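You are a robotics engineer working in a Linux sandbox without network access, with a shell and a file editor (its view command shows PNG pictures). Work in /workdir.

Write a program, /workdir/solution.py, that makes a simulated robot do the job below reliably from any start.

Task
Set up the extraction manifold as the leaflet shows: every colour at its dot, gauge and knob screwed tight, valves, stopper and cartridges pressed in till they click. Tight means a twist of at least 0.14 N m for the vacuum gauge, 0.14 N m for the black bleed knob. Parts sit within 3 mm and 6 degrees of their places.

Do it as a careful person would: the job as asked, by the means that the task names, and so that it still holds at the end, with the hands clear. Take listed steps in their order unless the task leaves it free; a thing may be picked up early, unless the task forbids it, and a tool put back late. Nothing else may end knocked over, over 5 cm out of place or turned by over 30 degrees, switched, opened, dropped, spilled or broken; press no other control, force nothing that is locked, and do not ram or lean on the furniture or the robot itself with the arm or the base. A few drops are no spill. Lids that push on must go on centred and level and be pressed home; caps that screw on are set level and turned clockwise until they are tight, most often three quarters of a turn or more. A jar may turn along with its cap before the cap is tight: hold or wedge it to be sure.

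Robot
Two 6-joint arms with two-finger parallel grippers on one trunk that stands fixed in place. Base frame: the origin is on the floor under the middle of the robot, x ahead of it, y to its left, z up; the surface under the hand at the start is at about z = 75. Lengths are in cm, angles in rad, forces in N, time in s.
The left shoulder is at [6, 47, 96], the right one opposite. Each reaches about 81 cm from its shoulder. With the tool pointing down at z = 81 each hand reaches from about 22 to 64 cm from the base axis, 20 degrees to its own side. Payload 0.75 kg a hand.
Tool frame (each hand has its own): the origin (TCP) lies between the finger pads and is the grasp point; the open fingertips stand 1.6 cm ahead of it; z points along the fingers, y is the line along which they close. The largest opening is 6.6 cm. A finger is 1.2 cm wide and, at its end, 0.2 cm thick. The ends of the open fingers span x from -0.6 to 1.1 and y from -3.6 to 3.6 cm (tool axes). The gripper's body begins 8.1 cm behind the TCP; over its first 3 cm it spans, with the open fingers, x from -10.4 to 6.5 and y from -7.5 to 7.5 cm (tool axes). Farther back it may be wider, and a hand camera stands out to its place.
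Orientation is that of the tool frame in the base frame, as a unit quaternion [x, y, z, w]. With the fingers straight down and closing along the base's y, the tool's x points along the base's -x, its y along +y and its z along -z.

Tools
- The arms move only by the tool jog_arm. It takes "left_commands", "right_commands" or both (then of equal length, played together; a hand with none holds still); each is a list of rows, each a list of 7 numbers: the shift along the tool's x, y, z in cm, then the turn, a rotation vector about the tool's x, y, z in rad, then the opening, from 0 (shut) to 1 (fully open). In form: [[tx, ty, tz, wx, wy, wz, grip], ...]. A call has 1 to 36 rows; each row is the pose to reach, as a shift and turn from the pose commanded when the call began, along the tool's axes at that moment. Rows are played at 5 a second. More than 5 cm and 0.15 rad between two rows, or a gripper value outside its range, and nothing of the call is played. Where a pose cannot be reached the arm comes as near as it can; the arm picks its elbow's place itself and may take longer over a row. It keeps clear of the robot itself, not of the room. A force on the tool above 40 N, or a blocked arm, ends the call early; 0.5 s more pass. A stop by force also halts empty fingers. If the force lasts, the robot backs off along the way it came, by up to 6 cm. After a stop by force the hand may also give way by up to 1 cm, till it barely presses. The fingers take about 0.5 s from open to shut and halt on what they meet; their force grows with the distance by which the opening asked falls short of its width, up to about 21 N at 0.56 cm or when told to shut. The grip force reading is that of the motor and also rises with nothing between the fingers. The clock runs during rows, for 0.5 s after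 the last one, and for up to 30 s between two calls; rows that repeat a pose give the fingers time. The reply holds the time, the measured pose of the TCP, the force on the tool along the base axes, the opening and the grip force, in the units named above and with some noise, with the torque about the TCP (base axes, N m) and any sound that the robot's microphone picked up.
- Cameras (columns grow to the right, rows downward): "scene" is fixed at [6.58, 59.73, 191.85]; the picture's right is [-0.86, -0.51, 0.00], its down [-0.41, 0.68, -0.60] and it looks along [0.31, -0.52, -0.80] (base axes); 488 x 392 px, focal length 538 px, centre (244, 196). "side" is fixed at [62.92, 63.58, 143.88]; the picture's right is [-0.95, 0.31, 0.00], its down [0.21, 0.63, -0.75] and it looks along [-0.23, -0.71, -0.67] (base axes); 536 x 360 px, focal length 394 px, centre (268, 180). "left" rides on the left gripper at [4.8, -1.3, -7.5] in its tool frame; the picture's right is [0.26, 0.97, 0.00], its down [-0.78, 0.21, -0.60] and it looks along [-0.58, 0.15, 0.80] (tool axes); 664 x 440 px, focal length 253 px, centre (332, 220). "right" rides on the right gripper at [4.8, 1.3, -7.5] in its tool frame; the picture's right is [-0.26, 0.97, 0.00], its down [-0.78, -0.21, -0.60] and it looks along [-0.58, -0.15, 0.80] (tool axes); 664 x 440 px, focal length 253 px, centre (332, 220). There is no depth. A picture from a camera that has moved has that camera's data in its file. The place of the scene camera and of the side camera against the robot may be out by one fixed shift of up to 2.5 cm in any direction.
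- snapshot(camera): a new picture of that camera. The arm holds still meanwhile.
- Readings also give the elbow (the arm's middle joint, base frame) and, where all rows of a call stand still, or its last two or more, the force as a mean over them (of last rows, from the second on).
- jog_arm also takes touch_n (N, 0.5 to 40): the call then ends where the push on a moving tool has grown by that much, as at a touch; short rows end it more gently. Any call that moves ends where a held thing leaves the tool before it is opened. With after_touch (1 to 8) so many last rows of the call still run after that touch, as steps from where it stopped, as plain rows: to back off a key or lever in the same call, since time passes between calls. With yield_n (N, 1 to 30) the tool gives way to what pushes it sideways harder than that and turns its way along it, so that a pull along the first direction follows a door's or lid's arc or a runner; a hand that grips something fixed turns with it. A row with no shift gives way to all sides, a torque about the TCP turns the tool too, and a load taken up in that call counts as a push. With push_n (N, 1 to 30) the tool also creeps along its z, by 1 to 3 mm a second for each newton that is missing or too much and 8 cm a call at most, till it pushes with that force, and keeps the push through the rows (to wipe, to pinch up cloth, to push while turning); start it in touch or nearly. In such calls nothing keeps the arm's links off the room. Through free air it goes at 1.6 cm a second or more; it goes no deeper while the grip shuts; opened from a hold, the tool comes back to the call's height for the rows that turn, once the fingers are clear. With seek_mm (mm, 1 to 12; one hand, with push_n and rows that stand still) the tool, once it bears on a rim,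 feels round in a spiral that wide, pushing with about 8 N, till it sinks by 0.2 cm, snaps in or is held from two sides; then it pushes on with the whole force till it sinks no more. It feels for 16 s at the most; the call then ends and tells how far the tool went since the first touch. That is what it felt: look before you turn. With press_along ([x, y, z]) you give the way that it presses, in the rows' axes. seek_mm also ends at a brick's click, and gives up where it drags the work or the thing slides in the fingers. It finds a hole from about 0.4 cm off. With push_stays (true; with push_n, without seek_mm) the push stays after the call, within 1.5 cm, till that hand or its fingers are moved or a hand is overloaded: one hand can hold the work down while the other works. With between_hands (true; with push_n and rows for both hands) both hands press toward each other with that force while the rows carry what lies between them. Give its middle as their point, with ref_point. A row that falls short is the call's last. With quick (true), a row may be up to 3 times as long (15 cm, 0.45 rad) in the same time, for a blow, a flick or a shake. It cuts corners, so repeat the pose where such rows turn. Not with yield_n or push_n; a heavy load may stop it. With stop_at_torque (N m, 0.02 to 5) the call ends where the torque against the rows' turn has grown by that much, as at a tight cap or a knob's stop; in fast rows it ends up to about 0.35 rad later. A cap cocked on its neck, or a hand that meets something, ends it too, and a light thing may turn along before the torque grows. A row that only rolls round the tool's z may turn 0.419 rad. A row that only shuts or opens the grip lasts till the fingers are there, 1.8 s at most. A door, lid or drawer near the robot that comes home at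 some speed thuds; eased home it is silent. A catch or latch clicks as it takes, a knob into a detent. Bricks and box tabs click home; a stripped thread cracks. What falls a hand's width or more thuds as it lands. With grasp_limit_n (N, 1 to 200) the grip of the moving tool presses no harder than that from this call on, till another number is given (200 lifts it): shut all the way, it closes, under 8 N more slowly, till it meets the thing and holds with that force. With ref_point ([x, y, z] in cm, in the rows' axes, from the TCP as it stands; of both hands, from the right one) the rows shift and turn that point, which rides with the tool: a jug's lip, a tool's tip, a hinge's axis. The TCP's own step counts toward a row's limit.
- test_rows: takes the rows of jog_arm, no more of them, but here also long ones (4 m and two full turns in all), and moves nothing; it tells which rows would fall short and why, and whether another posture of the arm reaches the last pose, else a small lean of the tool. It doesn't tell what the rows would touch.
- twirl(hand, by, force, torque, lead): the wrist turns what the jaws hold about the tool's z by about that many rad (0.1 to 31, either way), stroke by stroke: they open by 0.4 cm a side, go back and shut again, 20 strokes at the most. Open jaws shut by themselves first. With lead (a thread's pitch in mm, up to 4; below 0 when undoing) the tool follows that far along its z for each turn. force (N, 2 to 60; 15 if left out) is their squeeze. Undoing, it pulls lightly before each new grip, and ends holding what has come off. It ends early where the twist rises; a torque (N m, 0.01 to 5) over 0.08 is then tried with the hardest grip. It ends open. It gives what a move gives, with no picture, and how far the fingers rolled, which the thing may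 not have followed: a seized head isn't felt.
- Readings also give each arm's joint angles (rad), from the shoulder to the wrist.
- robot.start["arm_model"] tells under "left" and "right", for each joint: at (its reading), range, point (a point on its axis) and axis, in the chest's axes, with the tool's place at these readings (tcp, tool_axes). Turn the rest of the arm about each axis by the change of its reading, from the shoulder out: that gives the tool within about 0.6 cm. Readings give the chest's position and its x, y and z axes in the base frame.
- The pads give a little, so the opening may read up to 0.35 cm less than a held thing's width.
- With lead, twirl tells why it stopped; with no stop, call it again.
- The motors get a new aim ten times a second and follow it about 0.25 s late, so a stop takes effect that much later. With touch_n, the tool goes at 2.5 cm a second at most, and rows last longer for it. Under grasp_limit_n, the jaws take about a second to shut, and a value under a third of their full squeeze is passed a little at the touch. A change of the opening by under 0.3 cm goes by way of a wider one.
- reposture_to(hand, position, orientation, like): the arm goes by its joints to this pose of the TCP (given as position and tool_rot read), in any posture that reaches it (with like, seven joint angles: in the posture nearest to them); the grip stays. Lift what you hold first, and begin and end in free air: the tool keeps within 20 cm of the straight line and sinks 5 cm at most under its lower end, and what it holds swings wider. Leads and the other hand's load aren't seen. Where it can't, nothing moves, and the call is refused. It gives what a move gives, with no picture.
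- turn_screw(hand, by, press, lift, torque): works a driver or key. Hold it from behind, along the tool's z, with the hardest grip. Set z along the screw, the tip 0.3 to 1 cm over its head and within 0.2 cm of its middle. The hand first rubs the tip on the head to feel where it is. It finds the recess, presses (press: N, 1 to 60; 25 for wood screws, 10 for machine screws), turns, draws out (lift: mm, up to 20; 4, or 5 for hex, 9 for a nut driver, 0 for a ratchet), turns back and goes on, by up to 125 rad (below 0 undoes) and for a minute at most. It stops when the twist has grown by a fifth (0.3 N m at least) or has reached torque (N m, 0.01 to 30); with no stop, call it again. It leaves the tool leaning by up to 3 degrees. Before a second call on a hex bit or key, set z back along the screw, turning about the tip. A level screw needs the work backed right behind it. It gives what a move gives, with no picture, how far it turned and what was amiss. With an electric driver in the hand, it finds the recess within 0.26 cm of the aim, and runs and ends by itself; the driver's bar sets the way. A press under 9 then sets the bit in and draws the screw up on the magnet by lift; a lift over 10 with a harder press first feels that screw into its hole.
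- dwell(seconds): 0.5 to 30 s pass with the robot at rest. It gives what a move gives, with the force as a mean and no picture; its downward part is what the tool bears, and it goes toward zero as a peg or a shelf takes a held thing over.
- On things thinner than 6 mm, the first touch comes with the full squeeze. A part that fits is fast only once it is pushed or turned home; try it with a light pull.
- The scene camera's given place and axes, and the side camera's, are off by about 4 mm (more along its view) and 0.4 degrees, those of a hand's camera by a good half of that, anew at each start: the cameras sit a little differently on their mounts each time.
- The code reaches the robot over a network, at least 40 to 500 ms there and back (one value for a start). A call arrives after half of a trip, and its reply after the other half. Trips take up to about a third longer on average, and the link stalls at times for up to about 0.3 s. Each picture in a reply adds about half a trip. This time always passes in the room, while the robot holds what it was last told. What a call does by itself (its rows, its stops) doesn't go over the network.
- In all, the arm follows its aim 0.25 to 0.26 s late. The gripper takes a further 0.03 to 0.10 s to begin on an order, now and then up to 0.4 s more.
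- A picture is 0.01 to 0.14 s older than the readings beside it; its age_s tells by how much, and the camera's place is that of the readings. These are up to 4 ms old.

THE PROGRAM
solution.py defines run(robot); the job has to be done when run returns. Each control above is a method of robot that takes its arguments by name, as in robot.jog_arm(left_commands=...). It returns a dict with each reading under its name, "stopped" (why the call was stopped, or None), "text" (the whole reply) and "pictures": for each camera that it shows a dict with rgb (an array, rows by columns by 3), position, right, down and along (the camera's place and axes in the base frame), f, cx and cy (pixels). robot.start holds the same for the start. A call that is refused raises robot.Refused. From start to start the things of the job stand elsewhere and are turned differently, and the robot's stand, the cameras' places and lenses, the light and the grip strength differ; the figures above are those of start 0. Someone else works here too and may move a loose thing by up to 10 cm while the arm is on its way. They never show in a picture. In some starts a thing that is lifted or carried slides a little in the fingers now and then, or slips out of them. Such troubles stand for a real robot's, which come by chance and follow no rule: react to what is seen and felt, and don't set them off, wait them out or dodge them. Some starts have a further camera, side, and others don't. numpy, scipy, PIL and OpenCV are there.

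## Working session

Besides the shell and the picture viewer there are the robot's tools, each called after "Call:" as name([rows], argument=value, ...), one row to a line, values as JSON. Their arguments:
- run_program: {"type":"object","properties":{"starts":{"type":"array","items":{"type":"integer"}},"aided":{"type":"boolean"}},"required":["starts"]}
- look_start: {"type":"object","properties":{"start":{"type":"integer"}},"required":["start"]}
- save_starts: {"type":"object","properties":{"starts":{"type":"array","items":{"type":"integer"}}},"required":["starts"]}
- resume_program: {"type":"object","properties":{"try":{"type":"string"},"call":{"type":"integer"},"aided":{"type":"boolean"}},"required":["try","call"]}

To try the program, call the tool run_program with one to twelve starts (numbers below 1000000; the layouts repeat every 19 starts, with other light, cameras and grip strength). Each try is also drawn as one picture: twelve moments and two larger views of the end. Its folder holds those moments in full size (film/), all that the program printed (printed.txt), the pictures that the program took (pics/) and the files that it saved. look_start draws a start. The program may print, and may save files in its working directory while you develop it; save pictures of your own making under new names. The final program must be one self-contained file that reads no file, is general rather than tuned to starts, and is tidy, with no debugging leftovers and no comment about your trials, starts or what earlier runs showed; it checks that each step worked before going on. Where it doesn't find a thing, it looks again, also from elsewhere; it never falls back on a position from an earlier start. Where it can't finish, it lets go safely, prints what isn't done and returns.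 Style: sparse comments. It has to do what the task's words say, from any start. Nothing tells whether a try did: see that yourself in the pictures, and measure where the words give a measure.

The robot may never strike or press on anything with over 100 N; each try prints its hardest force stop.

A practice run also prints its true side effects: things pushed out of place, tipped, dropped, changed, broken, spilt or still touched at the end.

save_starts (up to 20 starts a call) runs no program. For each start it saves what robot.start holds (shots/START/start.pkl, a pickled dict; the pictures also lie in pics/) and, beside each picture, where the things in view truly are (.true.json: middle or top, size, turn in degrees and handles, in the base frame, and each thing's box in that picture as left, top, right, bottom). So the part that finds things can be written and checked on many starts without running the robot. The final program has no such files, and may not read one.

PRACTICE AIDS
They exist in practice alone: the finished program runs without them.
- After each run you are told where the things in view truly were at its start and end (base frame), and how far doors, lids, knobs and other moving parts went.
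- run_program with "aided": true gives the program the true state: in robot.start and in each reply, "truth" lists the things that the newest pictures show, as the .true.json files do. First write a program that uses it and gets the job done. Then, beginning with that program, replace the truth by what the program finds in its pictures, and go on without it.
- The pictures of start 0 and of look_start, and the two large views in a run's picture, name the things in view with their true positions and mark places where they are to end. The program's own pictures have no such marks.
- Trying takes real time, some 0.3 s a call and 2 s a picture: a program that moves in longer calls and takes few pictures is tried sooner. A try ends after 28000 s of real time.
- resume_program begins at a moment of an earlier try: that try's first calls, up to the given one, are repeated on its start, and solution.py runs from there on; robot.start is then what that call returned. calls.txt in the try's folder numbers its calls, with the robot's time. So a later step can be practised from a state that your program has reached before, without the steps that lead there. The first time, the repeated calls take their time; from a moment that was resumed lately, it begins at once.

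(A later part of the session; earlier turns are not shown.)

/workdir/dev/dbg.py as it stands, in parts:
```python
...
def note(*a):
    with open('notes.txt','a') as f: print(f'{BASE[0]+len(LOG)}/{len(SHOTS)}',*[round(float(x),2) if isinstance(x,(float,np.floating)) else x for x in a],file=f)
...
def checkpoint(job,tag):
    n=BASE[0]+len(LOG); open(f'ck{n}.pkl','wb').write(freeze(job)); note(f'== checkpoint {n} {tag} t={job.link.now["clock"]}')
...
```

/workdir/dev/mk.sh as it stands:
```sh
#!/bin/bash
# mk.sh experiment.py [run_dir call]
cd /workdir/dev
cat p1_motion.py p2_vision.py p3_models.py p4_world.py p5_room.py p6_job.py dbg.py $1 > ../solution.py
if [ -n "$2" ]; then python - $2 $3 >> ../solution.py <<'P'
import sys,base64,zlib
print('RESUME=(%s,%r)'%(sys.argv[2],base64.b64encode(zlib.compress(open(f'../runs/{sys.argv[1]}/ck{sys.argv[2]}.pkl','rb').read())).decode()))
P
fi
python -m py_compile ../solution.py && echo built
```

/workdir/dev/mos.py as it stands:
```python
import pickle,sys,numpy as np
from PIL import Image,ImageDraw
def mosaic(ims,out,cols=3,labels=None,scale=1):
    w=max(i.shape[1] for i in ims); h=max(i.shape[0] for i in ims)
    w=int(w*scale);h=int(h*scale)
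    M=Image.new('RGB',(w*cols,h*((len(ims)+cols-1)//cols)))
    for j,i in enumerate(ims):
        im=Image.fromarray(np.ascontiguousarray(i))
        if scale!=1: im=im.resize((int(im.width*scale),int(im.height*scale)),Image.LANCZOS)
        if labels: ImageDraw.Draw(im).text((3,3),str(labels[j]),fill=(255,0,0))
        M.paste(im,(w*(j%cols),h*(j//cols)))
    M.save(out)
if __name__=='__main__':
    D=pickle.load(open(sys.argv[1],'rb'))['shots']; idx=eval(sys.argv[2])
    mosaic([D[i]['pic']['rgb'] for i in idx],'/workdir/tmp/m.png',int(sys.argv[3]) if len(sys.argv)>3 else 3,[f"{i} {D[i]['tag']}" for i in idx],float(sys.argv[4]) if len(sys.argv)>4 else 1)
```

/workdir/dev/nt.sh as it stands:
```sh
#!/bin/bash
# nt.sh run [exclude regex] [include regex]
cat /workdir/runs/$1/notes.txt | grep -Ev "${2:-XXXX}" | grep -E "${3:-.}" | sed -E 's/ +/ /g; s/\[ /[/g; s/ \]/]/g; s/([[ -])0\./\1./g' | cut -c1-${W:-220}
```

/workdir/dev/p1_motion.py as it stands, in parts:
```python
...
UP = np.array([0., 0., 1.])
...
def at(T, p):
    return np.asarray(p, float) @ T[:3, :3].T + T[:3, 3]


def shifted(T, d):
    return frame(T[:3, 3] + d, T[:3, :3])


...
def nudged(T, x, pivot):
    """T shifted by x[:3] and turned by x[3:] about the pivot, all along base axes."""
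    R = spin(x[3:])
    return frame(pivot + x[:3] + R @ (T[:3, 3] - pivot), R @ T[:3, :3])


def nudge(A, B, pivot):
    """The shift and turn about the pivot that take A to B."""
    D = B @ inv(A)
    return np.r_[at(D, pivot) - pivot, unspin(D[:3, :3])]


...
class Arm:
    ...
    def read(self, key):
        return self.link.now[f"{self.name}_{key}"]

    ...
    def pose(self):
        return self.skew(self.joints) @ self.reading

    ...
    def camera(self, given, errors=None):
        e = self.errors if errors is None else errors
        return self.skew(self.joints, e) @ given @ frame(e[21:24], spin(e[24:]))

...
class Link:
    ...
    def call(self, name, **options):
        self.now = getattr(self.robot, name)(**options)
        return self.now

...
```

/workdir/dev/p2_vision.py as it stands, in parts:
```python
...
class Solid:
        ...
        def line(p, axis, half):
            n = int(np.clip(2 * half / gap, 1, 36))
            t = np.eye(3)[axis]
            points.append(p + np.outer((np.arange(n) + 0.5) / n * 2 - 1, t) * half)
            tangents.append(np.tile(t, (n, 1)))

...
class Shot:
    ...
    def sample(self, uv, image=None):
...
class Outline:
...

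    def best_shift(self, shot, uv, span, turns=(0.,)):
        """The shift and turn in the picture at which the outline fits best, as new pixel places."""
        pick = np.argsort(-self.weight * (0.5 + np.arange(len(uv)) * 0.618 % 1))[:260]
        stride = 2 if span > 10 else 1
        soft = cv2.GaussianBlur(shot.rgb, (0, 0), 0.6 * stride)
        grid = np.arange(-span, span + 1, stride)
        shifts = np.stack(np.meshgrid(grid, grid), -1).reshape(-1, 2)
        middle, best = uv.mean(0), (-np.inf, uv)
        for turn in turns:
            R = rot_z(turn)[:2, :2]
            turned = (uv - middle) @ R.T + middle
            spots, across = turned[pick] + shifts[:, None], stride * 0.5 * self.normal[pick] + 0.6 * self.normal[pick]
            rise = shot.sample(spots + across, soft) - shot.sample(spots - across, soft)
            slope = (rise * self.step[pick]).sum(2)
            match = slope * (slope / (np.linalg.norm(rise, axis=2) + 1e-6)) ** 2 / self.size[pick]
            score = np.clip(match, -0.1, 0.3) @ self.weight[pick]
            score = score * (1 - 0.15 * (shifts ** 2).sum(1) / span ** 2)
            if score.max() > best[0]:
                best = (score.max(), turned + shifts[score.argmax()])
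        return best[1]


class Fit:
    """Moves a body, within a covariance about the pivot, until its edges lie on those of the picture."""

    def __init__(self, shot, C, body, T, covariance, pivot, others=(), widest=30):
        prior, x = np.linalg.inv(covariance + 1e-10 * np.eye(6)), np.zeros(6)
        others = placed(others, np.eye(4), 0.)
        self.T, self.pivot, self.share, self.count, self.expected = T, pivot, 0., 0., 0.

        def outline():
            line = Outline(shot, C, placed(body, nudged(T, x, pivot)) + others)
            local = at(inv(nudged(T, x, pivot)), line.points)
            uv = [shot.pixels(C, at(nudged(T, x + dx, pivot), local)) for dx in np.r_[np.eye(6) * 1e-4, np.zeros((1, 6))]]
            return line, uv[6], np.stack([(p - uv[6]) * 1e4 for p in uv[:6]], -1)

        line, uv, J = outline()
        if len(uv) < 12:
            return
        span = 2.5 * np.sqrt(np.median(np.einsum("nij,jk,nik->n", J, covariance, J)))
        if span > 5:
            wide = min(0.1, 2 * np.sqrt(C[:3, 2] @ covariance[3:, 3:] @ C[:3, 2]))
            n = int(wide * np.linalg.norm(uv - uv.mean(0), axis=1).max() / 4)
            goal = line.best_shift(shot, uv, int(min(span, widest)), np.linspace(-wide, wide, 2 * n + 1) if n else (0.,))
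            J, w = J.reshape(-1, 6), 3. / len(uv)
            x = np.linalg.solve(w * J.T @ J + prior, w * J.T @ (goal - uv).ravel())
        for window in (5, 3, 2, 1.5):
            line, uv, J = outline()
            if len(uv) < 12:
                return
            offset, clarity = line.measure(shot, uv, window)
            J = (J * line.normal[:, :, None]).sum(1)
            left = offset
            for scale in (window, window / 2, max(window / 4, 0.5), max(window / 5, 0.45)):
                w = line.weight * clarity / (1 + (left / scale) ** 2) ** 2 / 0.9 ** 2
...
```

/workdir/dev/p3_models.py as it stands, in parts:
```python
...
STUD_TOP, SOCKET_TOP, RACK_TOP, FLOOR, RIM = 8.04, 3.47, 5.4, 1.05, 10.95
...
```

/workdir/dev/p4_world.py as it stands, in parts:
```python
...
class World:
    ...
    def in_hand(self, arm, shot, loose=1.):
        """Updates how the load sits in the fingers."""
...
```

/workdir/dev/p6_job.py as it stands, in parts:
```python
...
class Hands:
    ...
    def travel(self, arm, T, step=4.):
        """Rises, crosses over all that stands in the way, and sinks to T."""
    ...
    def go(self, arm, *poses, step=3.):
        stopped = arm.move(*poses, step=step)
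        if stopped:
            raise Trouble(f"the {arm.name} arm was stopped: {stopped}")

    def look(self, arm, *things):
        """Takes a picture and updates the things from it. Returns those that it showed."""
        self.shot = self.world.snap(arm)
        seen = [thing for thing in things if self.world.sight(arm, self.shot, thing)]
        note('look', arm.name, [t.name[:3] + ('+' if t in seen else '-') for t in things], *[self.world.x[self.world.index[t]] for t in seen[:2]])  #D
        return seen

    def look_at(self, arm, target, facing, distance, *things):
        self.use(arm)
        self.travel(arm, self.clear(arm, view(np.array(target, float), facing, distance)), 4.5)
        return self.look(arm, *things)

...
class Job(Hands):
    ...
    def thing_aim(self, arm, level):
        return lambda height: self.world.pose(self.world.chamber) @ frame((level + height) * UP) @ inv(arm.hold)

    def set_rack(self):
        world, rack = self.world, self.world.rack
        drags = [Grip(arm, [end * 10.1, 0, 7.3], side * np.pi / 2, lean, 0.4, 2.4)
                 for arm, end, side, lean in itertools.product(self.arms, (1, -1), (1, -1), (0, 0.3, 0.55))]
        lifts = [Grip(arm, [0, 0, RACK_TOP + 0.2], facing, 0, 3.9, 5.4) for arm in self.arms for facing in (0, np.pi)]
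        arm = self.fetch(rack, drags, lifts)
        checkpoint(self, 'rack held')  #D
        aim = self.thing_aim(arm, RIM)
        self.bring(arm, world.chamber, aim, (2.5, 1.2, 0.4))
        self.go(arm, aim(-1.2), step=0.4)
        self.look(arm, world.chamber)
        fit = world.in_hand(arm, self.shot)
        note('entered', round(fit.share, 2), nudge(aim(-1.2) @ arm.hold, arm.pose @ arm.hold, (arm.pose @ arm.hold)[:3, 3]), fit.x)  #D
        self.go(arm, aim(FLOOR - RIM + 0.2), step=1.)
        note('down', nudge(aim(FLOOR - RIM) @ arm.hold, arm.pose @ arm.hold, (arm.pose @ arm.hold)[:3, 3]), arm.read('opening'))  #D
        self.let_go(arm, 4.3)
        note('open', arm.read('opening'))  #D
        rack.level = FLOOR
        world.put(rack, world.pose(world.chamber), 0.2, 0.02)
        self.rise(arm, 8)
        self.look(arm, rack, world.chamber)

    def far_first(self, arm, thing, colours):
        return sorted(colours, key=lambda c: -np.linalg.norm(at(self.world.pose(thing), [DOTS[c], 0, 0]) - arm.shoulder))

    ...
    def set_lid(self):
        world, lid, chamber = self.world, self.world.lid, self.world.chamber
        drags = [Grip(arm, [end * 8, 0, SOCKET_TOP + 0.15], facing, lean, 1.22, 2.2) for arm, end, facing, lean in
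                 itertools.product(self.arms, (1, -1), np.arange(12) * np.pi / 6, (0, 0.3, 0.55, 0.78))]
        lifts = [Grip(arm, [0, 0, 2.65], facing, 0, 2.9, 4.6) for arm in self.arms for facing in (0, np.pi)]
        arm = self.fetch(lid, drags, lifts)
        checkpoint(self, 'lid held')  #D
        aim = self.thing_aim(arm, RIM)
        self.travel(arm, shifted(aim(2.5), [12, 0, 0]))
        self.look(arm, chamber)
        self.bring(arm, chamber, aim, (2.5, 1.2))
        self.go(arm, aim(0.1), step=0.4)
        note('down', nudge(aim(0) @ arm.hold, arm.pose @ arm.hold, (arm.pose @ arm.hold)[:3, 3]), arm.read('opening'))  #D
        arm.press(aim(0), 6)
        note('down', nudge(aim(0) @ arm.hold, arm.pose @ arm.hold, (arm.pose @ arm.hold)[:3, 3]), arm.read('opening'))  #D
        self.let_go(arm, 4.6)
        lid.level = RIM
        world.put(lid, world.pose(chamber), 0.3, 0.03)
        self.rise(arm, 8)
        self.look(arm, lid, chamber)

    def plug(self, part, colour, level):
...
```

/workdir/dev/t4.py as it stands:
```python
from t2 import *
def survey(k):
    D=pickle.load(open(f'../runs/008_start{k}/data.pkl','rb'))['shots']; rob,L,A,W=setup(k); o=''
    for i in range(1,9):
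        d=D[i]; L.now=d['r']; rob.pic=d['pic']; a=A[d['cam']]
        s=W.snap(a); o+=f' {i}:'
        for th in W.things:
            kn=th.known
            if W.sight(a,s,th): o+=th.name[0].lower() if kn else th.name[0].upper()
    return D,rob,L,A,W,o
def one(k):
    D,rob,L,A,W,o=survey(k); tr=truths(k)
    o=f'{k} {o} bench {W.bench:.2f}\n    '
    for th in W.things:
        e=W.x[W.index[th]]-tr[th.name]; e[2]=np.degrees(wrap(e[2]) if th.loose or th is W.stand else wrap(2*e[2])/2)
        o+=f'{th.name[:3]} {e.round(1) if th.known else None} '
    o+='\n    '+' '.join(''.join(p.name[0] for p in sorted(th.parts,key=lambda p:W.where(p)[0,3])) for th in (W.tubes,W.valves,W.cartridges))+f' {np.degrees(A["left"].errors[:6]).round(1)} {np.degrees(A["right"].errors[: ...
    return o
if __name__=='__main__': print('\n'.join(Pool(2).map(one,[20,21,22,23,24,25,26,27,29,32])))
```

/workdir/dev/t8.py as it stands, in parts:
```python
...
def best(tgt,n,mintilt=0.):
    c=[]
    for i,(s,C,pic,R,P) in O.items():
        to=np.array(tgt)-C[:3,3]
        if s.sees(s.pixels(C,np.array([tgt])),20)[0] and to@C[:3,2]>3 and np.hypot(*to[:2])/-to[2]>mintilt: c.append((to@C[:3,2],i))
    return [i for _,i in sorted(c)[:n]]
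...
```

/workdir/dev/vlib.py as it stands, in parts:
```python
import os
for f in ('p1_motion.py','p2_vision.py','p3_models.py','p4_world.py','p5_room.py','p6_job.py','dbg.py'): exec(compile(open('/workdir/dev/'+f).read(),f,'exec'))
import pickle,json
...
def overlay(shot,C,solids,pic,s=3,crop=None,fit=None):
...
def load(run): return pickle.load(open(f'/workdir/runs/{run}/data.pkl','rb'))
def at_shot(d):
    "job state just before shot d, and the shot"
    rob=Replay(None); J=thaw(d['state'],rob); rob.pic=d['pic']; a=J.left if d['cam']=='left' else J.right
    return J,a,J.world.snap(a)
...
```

View /workdir/tmp/m.png

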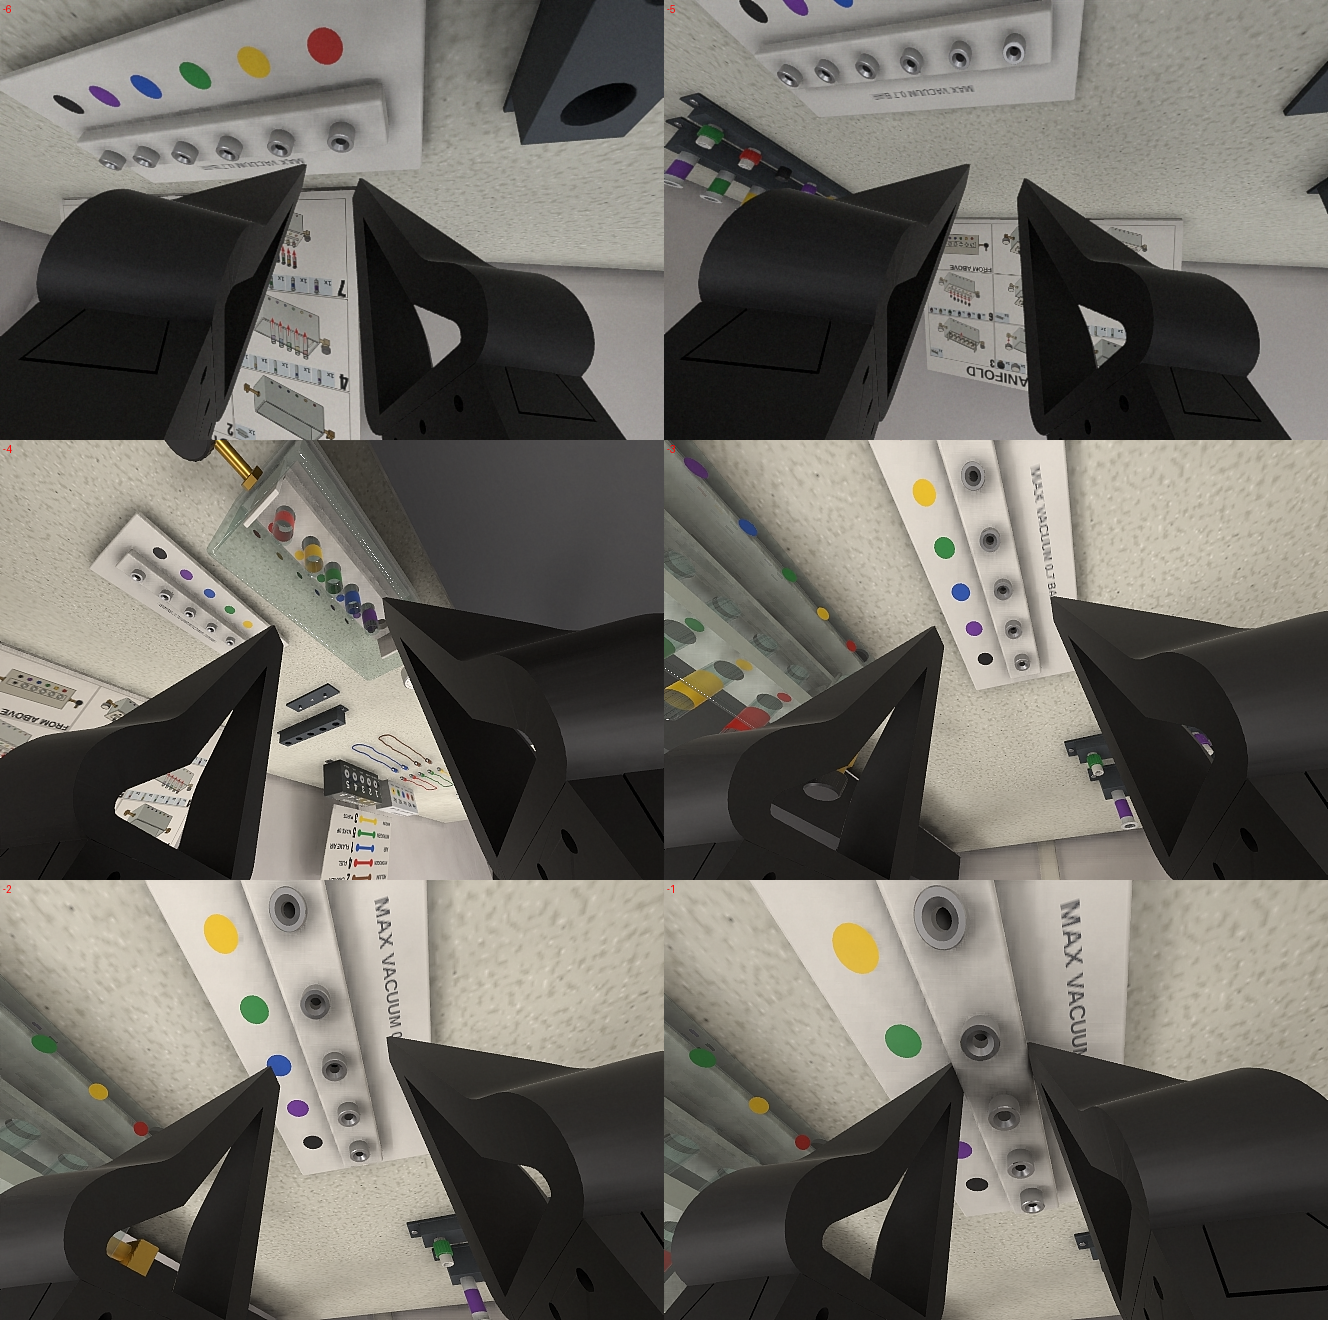

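```bash
cd /workdir/dev; ./nt.sh 016_start0 "File|\^" | sed -n '1,14p;48,80p'; cat > e7.py <<'E'
@guarded
def run(J):
    a=J.right; W=J.world
    for k in range(3):
        r=J.link.call('dwell',seconds=3)
        J.look(a); h=a.hold; fit=W.in_hand(a,J.shot); note('hold',fit.share,nudge(h,a.hold,np.zeros(3)),a.read('opening'),a.read('force'))
    for k in range(3):
        J.go(a,shifted(a.pose,2*UP),step=.7)
        J.look(a); h=a.hold; fit=W.in_hand(a,J.shot); note('hold',fit.share,nudge(h,a.hold,np.zeros(3)),a.read('opening'),a.read('force'))
    for k in range(3):
        J.go(a,nudged(a.pose,np.r_[0,0,0,0,0,.3],a.pose[:3,3]),step=.7)
        J.look(a); h=a.hold; fit=W.in_hand(a,J.shot); note('hold',fit.share,nudge(h,a.hold,np.zeros(3)),a.read('opening'),a.read('force'))
E
./mk.sh e7.py 016_start0 409
```

```text
316/0 pick green tube 2.6 .28 -.31 -1.5
319/1 look left ['tub+'] [57.27 28.12 -.]
319/1 locate green tube .94 14 [7.6 -.01 .4] [. .]
321/2 look left ['tub+'] [57.27 28.12 -.]
321/2 locate green tube 1.0 21 [7.55 .04 .42] [.01 -.]
322/2 at [-.16 .03 -.5]
323/2 close 1.6 1.42 20.9
325/3 look left []
325/3 hold 1.0 17 [.08 -.08 -.02 . . .] 1.39
327/4 look left ['rac+'] [25.69 -2.1 1.59]
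327/4 bring .96 15 [-.01 -.05 .02 -. -. .]
329/5 look left ['rac+'] [25.68 -2.11 1.59]
329/5 bring .88 15 [.01 -.01 -.03 -. -. .]
330/5 miss [-.09 -.1 .17]
364/16 locate purple tube .11 2 [. . .4] [. .]
365/16 at [-.45 .16 -.44]
366/16 close 1.6 1.39 20.5
368/17 look left []
368/17 hold .63 8 [. . . . . .] 1.39
370/18 look left ['rac+'] [25.83 -2.09 1.58]
370/18 bring .98 19 [-.05 -.01 .03 . . -.]
372/19 look left ['rac+'] [25.82 -2.09 1.58]
372/19 bring .94 18 [-.01 -.02 .03 -. -. -.]
373/19 miss [.01 .24 -.08]
374/19 miss [-.12 -. .02]
375/19 miss [.04 .1 -.05]
377/19 entered [.16 .03 -1.73]
378/20 look left ['rac+'] [25.82 -2.08 1.58]
378/20 hold .93 16 [.01 .04 .02 -. -. .]
379/20 down [-.08 .06 -4.93]
383/21 look left ['rac+'] [25.81 -2.07 1.58]
383/21 placed .7 13 [-.04 .05 -4.96]
383/21 == checkpoint 383 tube purple t=581.2
383/21 drag lid left [-8.12 -.21 4.53] 1.05 .55 free [64.35 9.76 -1.59] [45.29 -7.55 -1.59] 24.97 2
386/22 look left ['lid+'] [65.17 11.15 -1.59]
388/23 look left ['lid+'] [65.13 11.14 -1.59]
389/23 at [-.16 .04 -.04]
390/23 close 1.22 1.15 20.8
393/23 dragged [-.03 .19 -.07] 1.13
396/24 look left ['lid+'] [44.77 -7.48 -1.66]
396/24 lift lid right 0 [8.92 .] [13.47 3.31]
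399/25 look right ['cha+'] [25.89 -1.91 1.58]
403/26 look right ['lid+'] [44.82 -7.57 -1.66]
405/27 look right ['lid+'] [44.84 -7.58 -1.66]
406/27 at [.08 -.03 -.03]
407/27 close 2.9 2.76 20.7
409/28 look right []
built
```

Call:
resume_program(try="016_start0", call=409)

```text
start 0: the program ran to its end; ended at 648 s after 18 calls; force stops 0; side effects: spe lid is still touched; picture: runs/017_start0/film.png
truly, at the start (base frame, cm): glass vacuum chamber middle [37.6, -6.0, 80.5], turned 60.0 degrees; white tube rack middle [64.5, -13.2, 79.3], turned 87.0 degrees; manifold lid middle [65.0, 11.6, 76.7], turned -91.0 degrees; red banded collection tube middle [60.8, 28.5, 79.8], turned -90.0 degrees; yellow banded collection tube middle [49.4, 28.5, 79.8], turned -90.0 degrees; green banded collection tube middle [64.6, 28.5, 79.8], turned -90.0 degrees; blue banded collection tube middle [53.2, 28.5, 79.8], turned -90.0 degrees; purple banded collection tube middle [57.0, 28.5, 79.8], turned -90.0 degrees; red flow valve middle [51.8, -33.0, 77.4], turned -90.0 degrees; red banded sorbent cartridge middle [65.1, -40.5, 78.8], turned -90.0 degrees; yellow flow valve middle [63.2, -33.0, 77.4], turned -90.0 degrees; yellow banded sorbent cartridge middle [57.5, -40.5, 78.8], turned -90.0 degrees; green flow valve middle [48.0, -33.0, 77.4], turned -90.0 degrees; green banded sorbent cartridge middle [53.7, -40.5, 78.8], turned -90.0 degrees; blue flow valve middle [67.0, -33.0, 77.4], turned -90.0 degrees; blue banded sorbent cartridge middle [61.3, -40.5, 78.8], turned -90.0 degrees
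truly, at the end (base frame, cm): glass vacuum chamber middle [25.7, -1.2, 80.5], turned 91.0 degrees; white tube rack middle [25.7, -1.8, 80.3], turned 91.0 degrees; manifold lid middle [44.9, -6.4, 86.0], turned -44.0 degrees; red banded collection tube middle [25.8, -9.8, 80.8], turned -153.0 degrees; yellow banded collection tube middle [25.7, -6.5, 80.8], turned -139.0 degrees; green banded collection tube middle [25.7, -3.4, 80.8], turned -157.0 degrees; blue banded collection tube middle [25.7, -0.2, 80.8], turned -136.0 degrees; purple banded collection tube middle [25.5, 3.0, 80.8], turned -142.0 degrees; red flow valve middle [51.8, -33.0, 77.4], turned -90.0 degrees; red banded sorbent cartridge middle [65.1, -40.5, 78.8], turned -90.0 degrees; yellow flow valve middle [63.2, -33.0, 77.4], turned -90.0 degrees; yellow banded sorbent cartridge middle [57.5, -40.5, 78.8], turned -90.0 degrees; green flow valve middle [48.0, -33.0, 77.4], turned -90.0 degrees; green banded sorbent cartridge middle [53.7, -40.5, 78.8], turned -90.0 degrees; blue flow valve middle [67.0, -33.0, 77.4], turned -90.0 degrees; blue banded sorbent cartridge middle [61.3, -40.5, 78.8], turned -90.0 degrees
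```

```bash
cd /workdir/dev; ./nt.sh 017_start0 "File|\^|look"
```

```text
411/1 hold .67 [.03 . . -. -. .01] 2.76 [2.3, .8, -8.0]
413/2 hold .67 [-.02 .01 -.03 -. . -.] 2.76 [3.8, 4.6, -8.1]
415/3 hold .67 [.01 .02 .01 . -. -.] 2.76 [4.4, 4.5, -5.9]
417/4 hold .66 [-.02 -.03 -.01 . -. .] 2.76 [1.6, 2.1, -9.1]
419/5 hold .66 [-.01 .02 -.01 . . -.] 2.76 [2.5, 1.6, -9.0]
421/6 hold .66 [.02 -.04 .03 . -. .] 2.76 [-1.1, .2, -9.0]
423/7 hold .67 [-. . -.05 . -. -.] 2.76 [-1.6, -.2, -8.5]
425/8 hold .66 [.02 .03 .06 -. . -.] 2.76 [-1.3, -1.2, .1]
427/9 hold .69 [.02 -.03 -.04 . -. -.] 2.76 [-9.9, -10.4, -3.7]
```

```bash
cd /workdir/dev; cat > e7.py <<'E'
@guarded
def run(J):
    a=J.right; W=J.world
    r=J.link.call('dwell',seconds=1)
    T0=a.pose
    aim = J.thing_aim(a, RIM)
    for k in range(4):
        J.travel(a, shifted(aim(2.5), [12, 0, 0]) if k%2==0 else T0)
        J.look(a); h=a.hold; fit=W.in_hand(a,J.shot); note('hold',fit.share,nudge(h,a.hold,np.zeros(3)),a.read('opening'),a.read('force'))
E
./mk.sh e7.py 016_start0 409
```

```text
built
```

Call:
resume_program(try="016_start0", call=409)

```text
start 0: the program ran to its end; ended at 660 s after 13 calls; force stops 0; side effects: spe lid is still touched; spe lid does not stay where it was left; picture: runs/018_start0/film.png
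truly, at the start (base frame, cm): glass vacuum chamber middle [37.6, -6.0, 80.5], turned 60.0 degrees; white tube rack middle [64.5, -13.2, 79.3], turned 87.0 degrees; manifold lid middle [65.0, 11.6, 76.7], turned -91.0 degrees; red banded collection tube middle [60.8, 28.5, 79.8], turned -90.0 degrees; yellow banded collection tube middle [49.4, 28.5, 79.8], turned -90.0 degrees; green banded collection tube middle [64.6, 28.5, 79.8], turned -90.0 degrees; blue banded collection tube middle [53.2, 28.5, 79.8], turned -90.0 degrees; purple banded collection tube middle [57.0, 28.5, 79.8], turned -90.0 degrees; red flow valve middle [51.8, -33.0, 77.4], turned -90.0 degrees; red banded sorbent cartridge middle [65.1, -40.5, 78.8], turned -90.0 degrees; yellow flow valve middle [63.2, -33.0, 77.4], turned -90.0 degrees; yellow banded sorbent cartridge middle [57.5, -40.5, 78.8], turned -90.0 degrees; green flow valve middle [48.0, -33.0, 77.4], turned -90.0 degrees; green banded sorbent cartridge middle [53.7, -40.5, 78.8], turned -90.0 degrees; blue flow valve middle [67.0, -33.0, 77.4], turned -90.0 degrees; blue banded sorbent cartridge middle [61.3, -40.5, 78.8], turned -90.0 degrees
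truly, at the end (base frame, cm): glass vacuum chamber middle [25.7, -1.2, 80.5], turned 91.0 degrees; white tube rack middle [25.7, -1.8, 80.3], turned 91.0 degrees; manifold lid middle [44.8, -7.1, 78.7], turned -95.0 degrees; red banded collection tube middle [25.8, -9.8, 80.8], turned -153.0 degrees; yellow banded collection tube middle [25.7, -6.5, 80.8], turned -139.0 degrees; green banded collection tube middle [25.7, -3.4, 80.8], turned -157.0 degrees; blue banded collection tube middle [25.7, -0.2, 80.8], turned -136.0 degrees; purple banded collection tube middle [25.5, 3.0, 80.8], turned -142.0 degrees; red flow valve middle [51.8, -33.0, 77.4], turned -90.0 degrees; red banded sorbent cartridge middle [65.1, -40.5, 78.8], turned -90.0 degrees; yellow flow valve middle [63.2, -33.0, 77.4], turned -90.0 degrees; yellow banded sorbent cartridge middle [57.5, -40.5, 78.8], turned -90.0 degrees; green flow valve middle [48.0, -33.0, 77.4], turned -90.0 degrees; green banded sorbent cartridge middle [53.7, -40.5, 78.8], turned -90.0 degrees; blue flow valve middle [67.0, -33.0, 77.4], turned -90.0 degrees; blue banded sorbent cartridge middle [61.3, -40.5, 78.8], turned -90.0 degrees
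```

```bash
cd /workdir/dev; ./nt.sh 018_start0 "File|\^|look"; python - <<'E'
import pickle,numpy as np
np.set_printoptions(precision=2,suppress=True)
D=pickle.load(open('../runs/016_start0/data.pkl','rb'))
print(np.array(D['log'][-1]['o']['right_commands'])[:10])
E
```

```text
413/1 hold .67 [.13 .12 -.03 . . .01] 2.76 [3.3, 4.5, -6.3]
416/2 hold .34 [. . . . . .] 2.76 [-4.5, -3.8, .0]
419/3 hold .68 [-.01 -.04 .02 . -. .] 2.76 [12.9, 18.3, -.9]
422/4 hold .37 [-. -. . . . .] 2.76 [2.7, 2.9, 1.2]
[[  0.25   0.07  -1.37  -0.     0.01  -0.     0.  ]
 [  0.47  -0.16  -1.76  -0.     0.01  -0.12   0.  ]
 [  0.66  -0.43  -1.95  -0.     0.    -0.23   0.  ]
 [  0.86  -0.68  -2.19  -0.     0.    -0.35   0.  ]
 [  1.08  -0.89  -4.88  -0.     0.    -0.46   0.  ]
 [  1.3   -1.17  -7.42  -0.     0.01  -0.57   0.  ]
 [  1.49  -1.41  -9.97  -0.     0.01  -0.68   0.  ]
 [  1.69  -1.65 -10.06  -0.     0.01  -0.8    0.  ]
 [  1.63  -2.14  -7.09   0.05  -0.02  -0.91   0.  ]
 [  1.84  -2.39  -7.2    0.05  -0.02  -1.03   0.  ]]
```

```bash
cd /workdir/dev; cat > t12.py <<'E'
from vlib import *
D=load('018_start0')['shots']; ims=[]
for i in range(4):
    J,a,s=at_shot(D[i]); W=J.world
    fit=W.in_hand(a,s); print(fit.share,fit.count,fit.x)
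    ims.append(overlay(s,a.camera(s.T),None,D[i]['pic'],1,None,fit))
mosaic(ims,'/workdir/tmp/m.png',2)
E
python t12.py
```

```text
0.6667657105468465 191.85761267769618 [-0.12 -0.14  0.03 -0.   -0.   -0.01]
0.34229067017680814 93.77369129201847 [-0.03 -0.08 -0.09 -0.01  0.02  0.01]
0.6803712339577961 195.5778692072265 [ 0.04  0.01 -0.02  0.   -0.   -0.  ]
0.3696538929750796 102.53443063167681 [-0.01  0.05 -0.18  0.01 -0.01 -0.  ]
```

View /workdir/tmp/m.png

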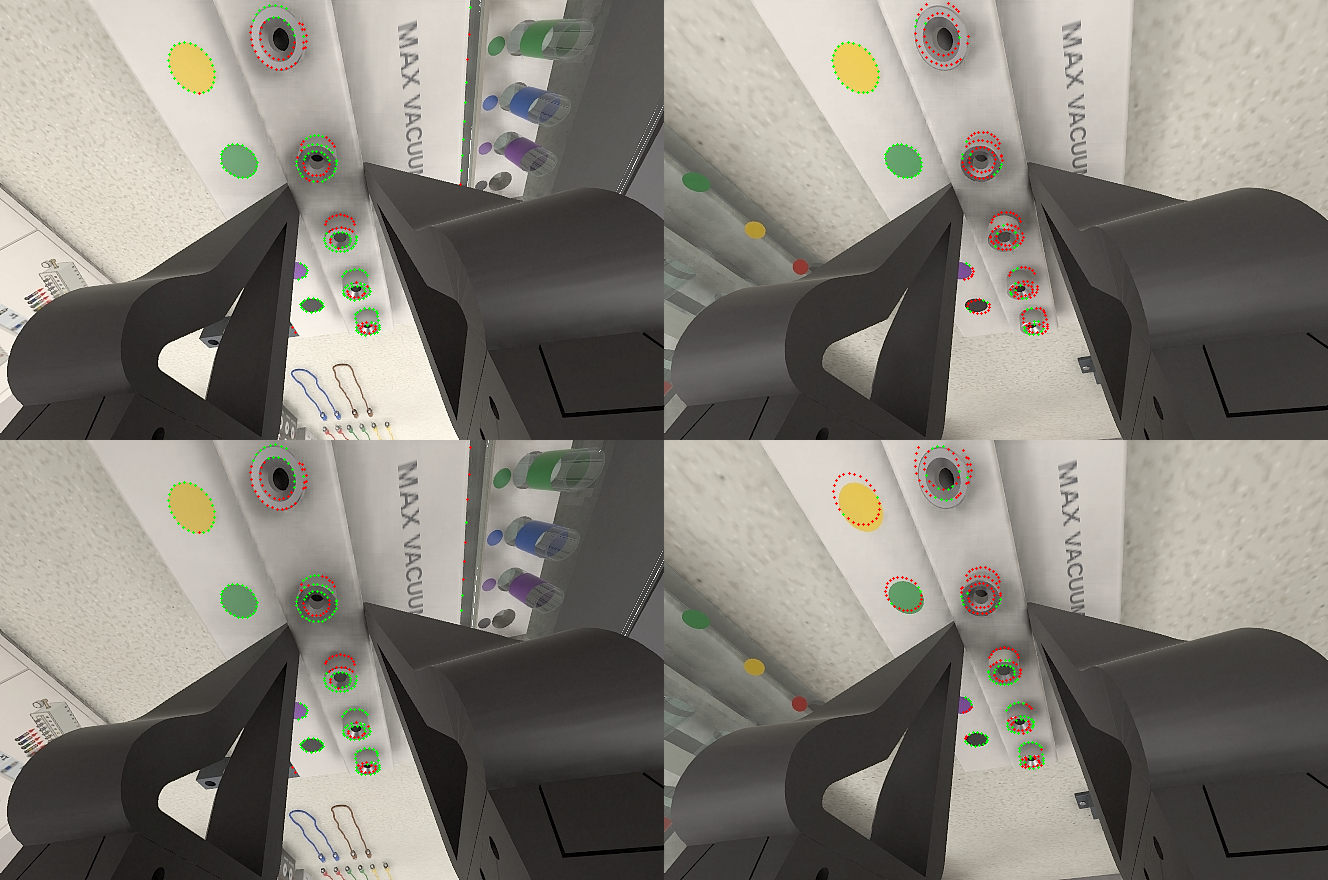

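```bash
cd /workdir/dev; python - <<'E'
s=open('p2_vision.py').read()
a=s.index("    def best_shift(self"); b=s.index("class Fit:")
s=s[:a]+'''    def best_mix(self, shot, uv, modes, widest):
        """How much of each mode, a motion in the picture by one sigma, makes the outline fit best."""
        pick = np.argsort(-self.weight * (0.5 + np.arange(len(uv)) * 0.618 % 1))[:180]
        size = np.sqrt((modes ** 2).sum(1).mean(0)) + 1e-6
        span = np.minimum(2.5 * size, widest)
        stride = 1.2
        while np.prod(2 * np.round(span / stride) + 1) > 9000:
            stride *= 1.15
        steps = [np.arange(-n, n + 1) * stride / s for n, s in zip(np.round(span / stride), size)]
        mixes = np.stack(np.meshgrid(*steps), -1).reshape(-1, len(size))
        mixes = mixes[((mixes * size / np.maximum(span, stride)) ** 2).sum(1) < 1.3]
        soft = cv2.GaussianBlur(shot.rgb, (0, 0), 0.55 * stride)
        spots = uv[pick] + np.einsum("nik,mk->mni", modes[pick], mixes)
        across = (0.5 * stride + 0.6) * self.normal[pick]
        rise = shot.sample(spots + across, soft) - shot.sample(spots - across, soft)
        slope = (rise * self.step[pick]).sum(2)
        match = slope * (slope / (np.linalg.norm(rise, axis=2) + 1e-6)) ** 2 / self.size[pick]
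        score = np.clip(match, -0.1, 0.3) @ self.weight[pick]
        return mixes[np.argmax(score * (1 - 0.024 * (mixes ** 2).sum(1)))]


'''+s[b:]
a=s.index("        span = 2.5 * np.sqrt(np.median"); b=s.index("        for window in (5, 3")
s=s[:a]+'''        root = np.linalg.cholesky(covariance + 1e-10 * np.eye(6))
        root = root @ np.linalg.svd((J @ root).reshape(-1, 6), full_matrices=False)[2][:4].T
        x = root @ line.best_mix(shot, uv, J @ root, widest)
'''+s[b:]
s=s.replace("for window in (5, 3, 2, 1.5):","for window in (4, 3, 2, 1.5):")
open('p2_vision.py','w').write(s)
E
cp p2_vision.py /tmp/p2_new.py; time python t12.py; cat t2.py | head -40; time python t4.py
```

```text
0.6701046552717298 192.8186244195378 [-0.11 -0.14  0.03 -0.   -0.   -0.01]
0.6759626588304728 192.37924562155882 [-0.13 -0.13 -0.06 -0.   -0.   -0.  ]
0.6803855511049557 195.5810909447773 [ 0.04  0.01 -0.02  0.   -0.   -0.  ]
0.3699997136970751 101.62756726080798 [-0.    0.04 -0.18  0.01 -0.01 -0.  ]
from vlib import *
from lay import layout
import sys
from multiprocessing import Pool
def truths(k):
    o=layout(k%19); f=o['off']
    return {'chamber':o['chamber']-np.r_[0.4*flat(o['chamber'][2])[:2],0],'rack':o.get('rack'),'lid':o.get('lid'),'tube holder':[57,28.5+f,0],'valve holder':[57.5,-33+f,0],'cartridge holder':[57.5,-40.5+f,0],'stand':[49.5,20.5+f,0]}
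def one(k):
    D=pickle.load(open(f'../runs/008_start{k}/data.pkl','rb'))['shots']; tr=truths(k); out=[]
    for i in range(1,9):
        rob,L,A,W=setup(k)
        d=D[i]; L.now=d['r']; rob.pic=d['pic']; a=A[d['cam']]
        s=W.snap(a)
        for th in W.things:
            for T in guesses(s,a.camera(s.T),th.probes,75,th is W.chamber):
                W.put(th,T,.5,.04); ok=th.loose or W.stock(a,s,th); f=W.match(a,s,th,10); th.known=False
                t=tr[th.name]; dy=wrap(heading(T[:2,0])-t[2]); dy=min(abs(dy),abs(wrap(dy+np.pi))) if th.slots is not None and len(th.slots) else abs(dy)
                out.append((k,i,th.name,np.linalg.norm(T[:2,3]-t[:2])<2.8 and dy<0.25,ok,f.share,f.count,f.expected))
    return out
if __name__=='__main__':
    R=sum(Pool(2).map(one,[20,21,22,23,24,25,26,27,29,32]),[]); pickle.dump(R,open('../tmp/R.pkl','wb'))
    for n in ['lid','rack','valve holder','cartridge holder','tube holder','stand','chamber']:
        print(n)
        for k in sorted({r[0] for r in R}):
            g=[r for r in R if r[0]==k and r[2]==n]
            best={}
            for r in g:
                if r[3] and (r[1] not in best or r[5]>best[r[1]][5]): best[r[1]]=r
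            bad=sorted([r for r in g if not r[3] and r[4] and r[6]>25 and r[5]>0.45],key=lambda r:-r[5])[:3]
            fm=lambda r:f"{r[1]}:{r[5]*100:.0f}/{r[6]:.0f}{'' if r[4] else 'x'}"
            print('  ',k,' '.join(map(fm,best.values())),' BAD',' '.join(map(fm,bad)))
20  1:LTS 2:lts 3:lRVCtsC 4: 5:rvctsc 6:rvcc 7:lrvctsc 8:rvc bench 74.89
    lid [-0.3  0.4  0.6] rac [-0.   0.2  0.5] val [0.1 0.2 0.5] car [0.1 0.1 0.5] tub [-0.4  0.3  0.4] sta [-0.4  0.2  0.4] cha [-0.1  0.1  0.1] 
    ybprg grspyb pgybr [-0.2 -0.  -0.3  1.7  1.8 -1.9] [ 2.  -0.4 -0.2 -5.  -0.2 -2.2]
21  1:LT 2:lt 3:lVtC 4:lt 5:lvCtc 6:Rvcc 7:lrvtSc 8:rvc bench 74.75
    lid [-0.3  0.1  0.4] rac [-0.2 -0.   0.3] val [-0.2 -0.2  0. ] car [-0.2 -0.2 -0. ] tub [-0.2  0.   0. ] sta [-0.2  0.1  1.3] cha [-0.2 -0.1 -0.2] 
    ybprg grspyb pgybr [ 0.6 -0.1  0.2 -1.7  0.5  2.7] [-0.8  0.1 -0.2  2.1  0.9 -2.4]
22  1:TS 2:Lts 3:lCs 4:lts 5:lcts 6:Rcs 7:lrVctsC 8:rvc bench 74.89
    lid [-0.5  0.1 -0.2] rac [-0.5  0.2  0.2] val [-0.5  0.1 -0.2] car [-0.6  0.1 -0.2] tub [-0.3  0.2 -0.1] sta [-0.3  0.2 -0.2] cha [-0.5  0.2  0.3] 
    ybprg grspyb pgybr [ 0.2 -0.3  0.3 -0.6  0.2  1.1] [-1.5 -0.2  0.1  4.1  1.8 -5. ]
23  1:LTS 2:lt 3:lCsC 4:lts 5:lctc 6:Rcsc 7:lrVctsc 8:vc bench 74.79
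    lid [ 0.2  0.8 -0.1] rac [0.5 0.7 0.7] val [0.6 0.6 0.5] car [0.7 0.6 0.5] tub [0.1 0.8 0.5] sta [0.2 0.7 0.5] cha [0.5 0.6 0.8] 
    ybprg grspyb pgybr [0.1 0.4 0.1 1.7 0.4 2.8] [ 0.1  0.  -0.4  1.1 -1.2  2.8]
24  1:TS 2:LtsC 3:ltsc 4:lts 5:lVCtsc 6:Rvcsc 7:lrvtsc 8:rvc bench 75.12
    lid [-0.6 -0.3  0.2] rac [-0.6 -0.5  0.6] val [-0.6 -0.5  0.1] car [-0.5 -0.6  0. ] tub [-0.6 -0.2  0.1] sta [-0.6 -0.3  0.1] cha [-0.6 -0.5  0.5] 
    ybprg grspyb pgybr [ 2.  -1.1  0.1 -7.1  1.7  0.7] [ 0.2 -0.3  0.  -0.8  0.9 -0.7]
25  1:LTS 2:lts 3:lCsC 4:lts 5:lctsc 6:lRcsc 7:lrVctsc 8:vc bench 74.73
    lid [ 0.6  0.2 -0.3] rac [0.6 0.2 0.3] val [0.7 0.2 0.2] car [0.7 0.2 0.2] tub [0.5 0.3 0.2] sta [0.5 0.3 0.1] cha [0.6 0.1 0.3] 
    ybprg grspyb pgybr [ 0.2 -0.1  0.3  0.  -1.5 -1.4] [-0.5  0.3 -0.1  2.3 -2.1  0.7]
26  1:LT 2:lt 3:ltSC 4:lts 5:lVCtsc 6:vcc 7:lvtsc 8:Rvc bench 74.96
    lid [-0.2 -0.7 -1. ] rac [-0.5 -0.7 -1. ] val [-0.7 -0.8 -0.6] car [-0.7 -0.9 -0.7] tub [ 0.  -0.7 -0.6] sta [-0.1 -0.6 -0.6] cha [-0.3 -0.6 -0.3] 
    ybprg grspyb pgybr [-0.  -0.  -0.2 -1.8 -1.1  0.8] [-1.2  0.   0.1  1.5  2.2 -3.6]
27  1:TS 2:LtsC 3:lVCsc 4:lts 5:lvcts 6:Rvcsc 7:lvctsc 8:vc bench 74.50
    lid [-0.2 -0.1 -0.5] rac [-0.3 -0.3  0.3] val [-0.3 -0.3 -0.1] car [-0.3 -0.4 -0.1] tub [-0.2  0.  -0. ] sta [-0.2 -0.  -0. ] cha [-0.3 -0.3 -0.3] 
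    ybprg grspyb pgybr [-0.2  0.1 -0.1  0.2  0.8  0.6] [-0.5 -0.3  0.2  0.9  0.8 -0.7]
29  1:T 2:LtC 3:lVtSc 4:lts 5:lvCt 6:vcsc 7:lRvtsc 8:rvc bench 75.04
    lid [ 0.2 -0.  -0.4] rac [ 0.  -0.  -0.1] val [-0.  -0.1 -0.1] car [-0.  -0.1 -0.1] tub [ 0.3  0.2 -0.2] sta [ 0.2  0.1 -0.2] cha [ 0.1  0.  -0.6] 
    ybprg grspyb pgybr [-1.8  0.4 -0.4  5.7 -1.2  1.4] [-0.5  0.7 -0.2  1.   0.4  4.2]
32  1:LTS 2:lt 3:lVCsC 4:lts 5:lvctsc 6:Rvcs 7:lrvctsc 8:vcc bench 74.92
    lid [ 0.4  0.5 -0.1] rac [0.6 0.4 0.8] val [0.7 0.3 0.4] car [0.8 0.3 0.4] tub [0.3 0.5 0.4] sta [0.3 0.4 0.4] cha [0.6 0.1 0. ] 
    ybprg grspyb pgybr [ 0.4 -0.3  0.  -0.3 -0.5  2.3] [-0.3  0.1 -0.5  1.8 -1.4 -1.4]
real	0m1.474s
user	0m1.547s
sys	0m0.104s

real	0m53.703s
user	1m41.895s
sys	0m0.371s
```

```bash
cd /workdir/dev; python - <<'E'
s=open('p6_job.py').read()
s=s.replace("""        checkpoint(self, 'lid held')  #D
        aim = self.thing_aim(arm, RIM)
""","""        checkpoint(self, 'lid held')  #D
        self.seat_lid(arm)

    def seat_lid(self, arm):
        world, lid, chamber = self.world, self.world.lid, self.world.chamber
        aim = self.thing_aim(arm, RIM)
""")
s=s.replace("""        self.rise(arm, 8)
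        self.look(arm, lid, chamber)
""","""        self.rise(arm, 8)
        self.look(arm, lid, chamber)
        for facing in (0.2, 1.3, 2.2):
            self.look_at(arm, at(world.pose(chamber), [0, 0, 9]), facing, 24, lid, chamber)
""")
open('p6_job.py','w').write(s)
E
cat > e7.py <<'E'
@guarded
def run(J):
    J.link.call('dwell',seconds=1)
    J.seat_lid(J.right); checkpoint(J,'lid')
    W=J.world
    J.plug(W.parts['stopper'],'black',SOCKET_TOP); checkpoint(J,'stopper')
    J.plug(W.parts['purple valve'],'purple',SOCKET_TOP); checkpoint(J,'valve')
E
./mk.sh e7.py 016_start0 409
```

```text
built
```

Call:
resume_program(try="016_start0", call=409)

```text
start 0: the program ran to its end; ended at 726 s after 77 calls; force stops 0; side effects: none; picture: runs/019_start0/film.png
truly, at the start (base frame, cm): glass vacuum chamber middle [37.6, -6.0, 80.5], turned 60.0 degrees; white tube rack middle [64.5, -13.2, 79.3], turned 87.0 degrees; manifold lid middle [65.0, 11.6, 76.7], turned -91.0 degrees; red banded collection tube middle [60.8, 28.5, 79.8], turned -90.0 degrees; yellow banded collection tube middle [49.4, 28.5, 79.8], turned -90.0 degrees; green banded collection tube middle [64.6, 28.5, 79.8], turned -90.0 degrees; blue banded collection tube middle [53.2, 28.5, 79.8], turned -90.0 degrees; purple banded collection tube middle [57.0, 28.5, 79.8], turned -90.0 degrees; red flow valve middle [51.8, -33.0, 77.4], turned -90.0 degrees; red banded sorbent cartridge middle [65.1, -40.5, 78.8], turned -90.0 degrees; yellow flow valve middle [63.2, -33.0, 77.4], turned -90.0 degrees; yellow banded sorbent cartridge middle [57.5, -40.5, 78.8], turned -90.0 degrees; green flow valve middle [48.0, -33.0, 77.4], turned -90.0 degrees; green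 banded sorbent cartridge middle [53.7, -40.5, 78.8], turned -90.0 degrees; blue flow valve middle [67.0, -33.0, 77.4], turned -90.0 degrees; blue banded sorbent cartridge middle [61.3, -40.5, 78.8], turned -90.0 degrees
truly, at the end (base frame, cm): glass vacuum chamber middle [25.7, -1.2, 80.5], turned 91.0 degrees; white tube rack middle [25.7, -1.8, 80.3], turned 91.0 degrees; manifold lid middle [25.7, -1.7, 87.0], turned 91.0 degrees; red banded collection tube middle [25.8, -9.8, 80.8], turned -153.0 degrees; yellow banded collection tube middle [25.8, -6.7, 80.8], turned -140.0 degrees; green banded collection tube middle [25.7, -3.4, 80.8], turned -157.0 degrees; blue banded collection tube middle [25.7, -0.2, 80.8], turned -136.0 degrees; purple banded collection tube middle [25.5, 3.0, 80.8], turned -142.0 degrees; red flow valve middle [51.8, -33.0, 77.4], turned -90.0 degrees; red banded sorbent cartridge middle [65.1, -40.5, 78.8], turned -90.0 degrees; yellow flow valve middle [63.2, -33.0, 77.4], turned -90.0 degrees; yellow banded sorbent cartridge middle [57.5, -40.5, 78.8], turned -90.0 degrees; green flow valve middle [48.0, -33.0, 77.4], turned -90.0 degrees; green banded sorbent cartridge middle [53.7, -40.5, 78.8], turned -90.0 degrees; blue flow valve middle [67.0, -33.0, 77.4], turned -90.0 degrees; blue banded sorbent cartridge middle [61.3, -40.5, 78.8], turned -90.0 degrees
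```

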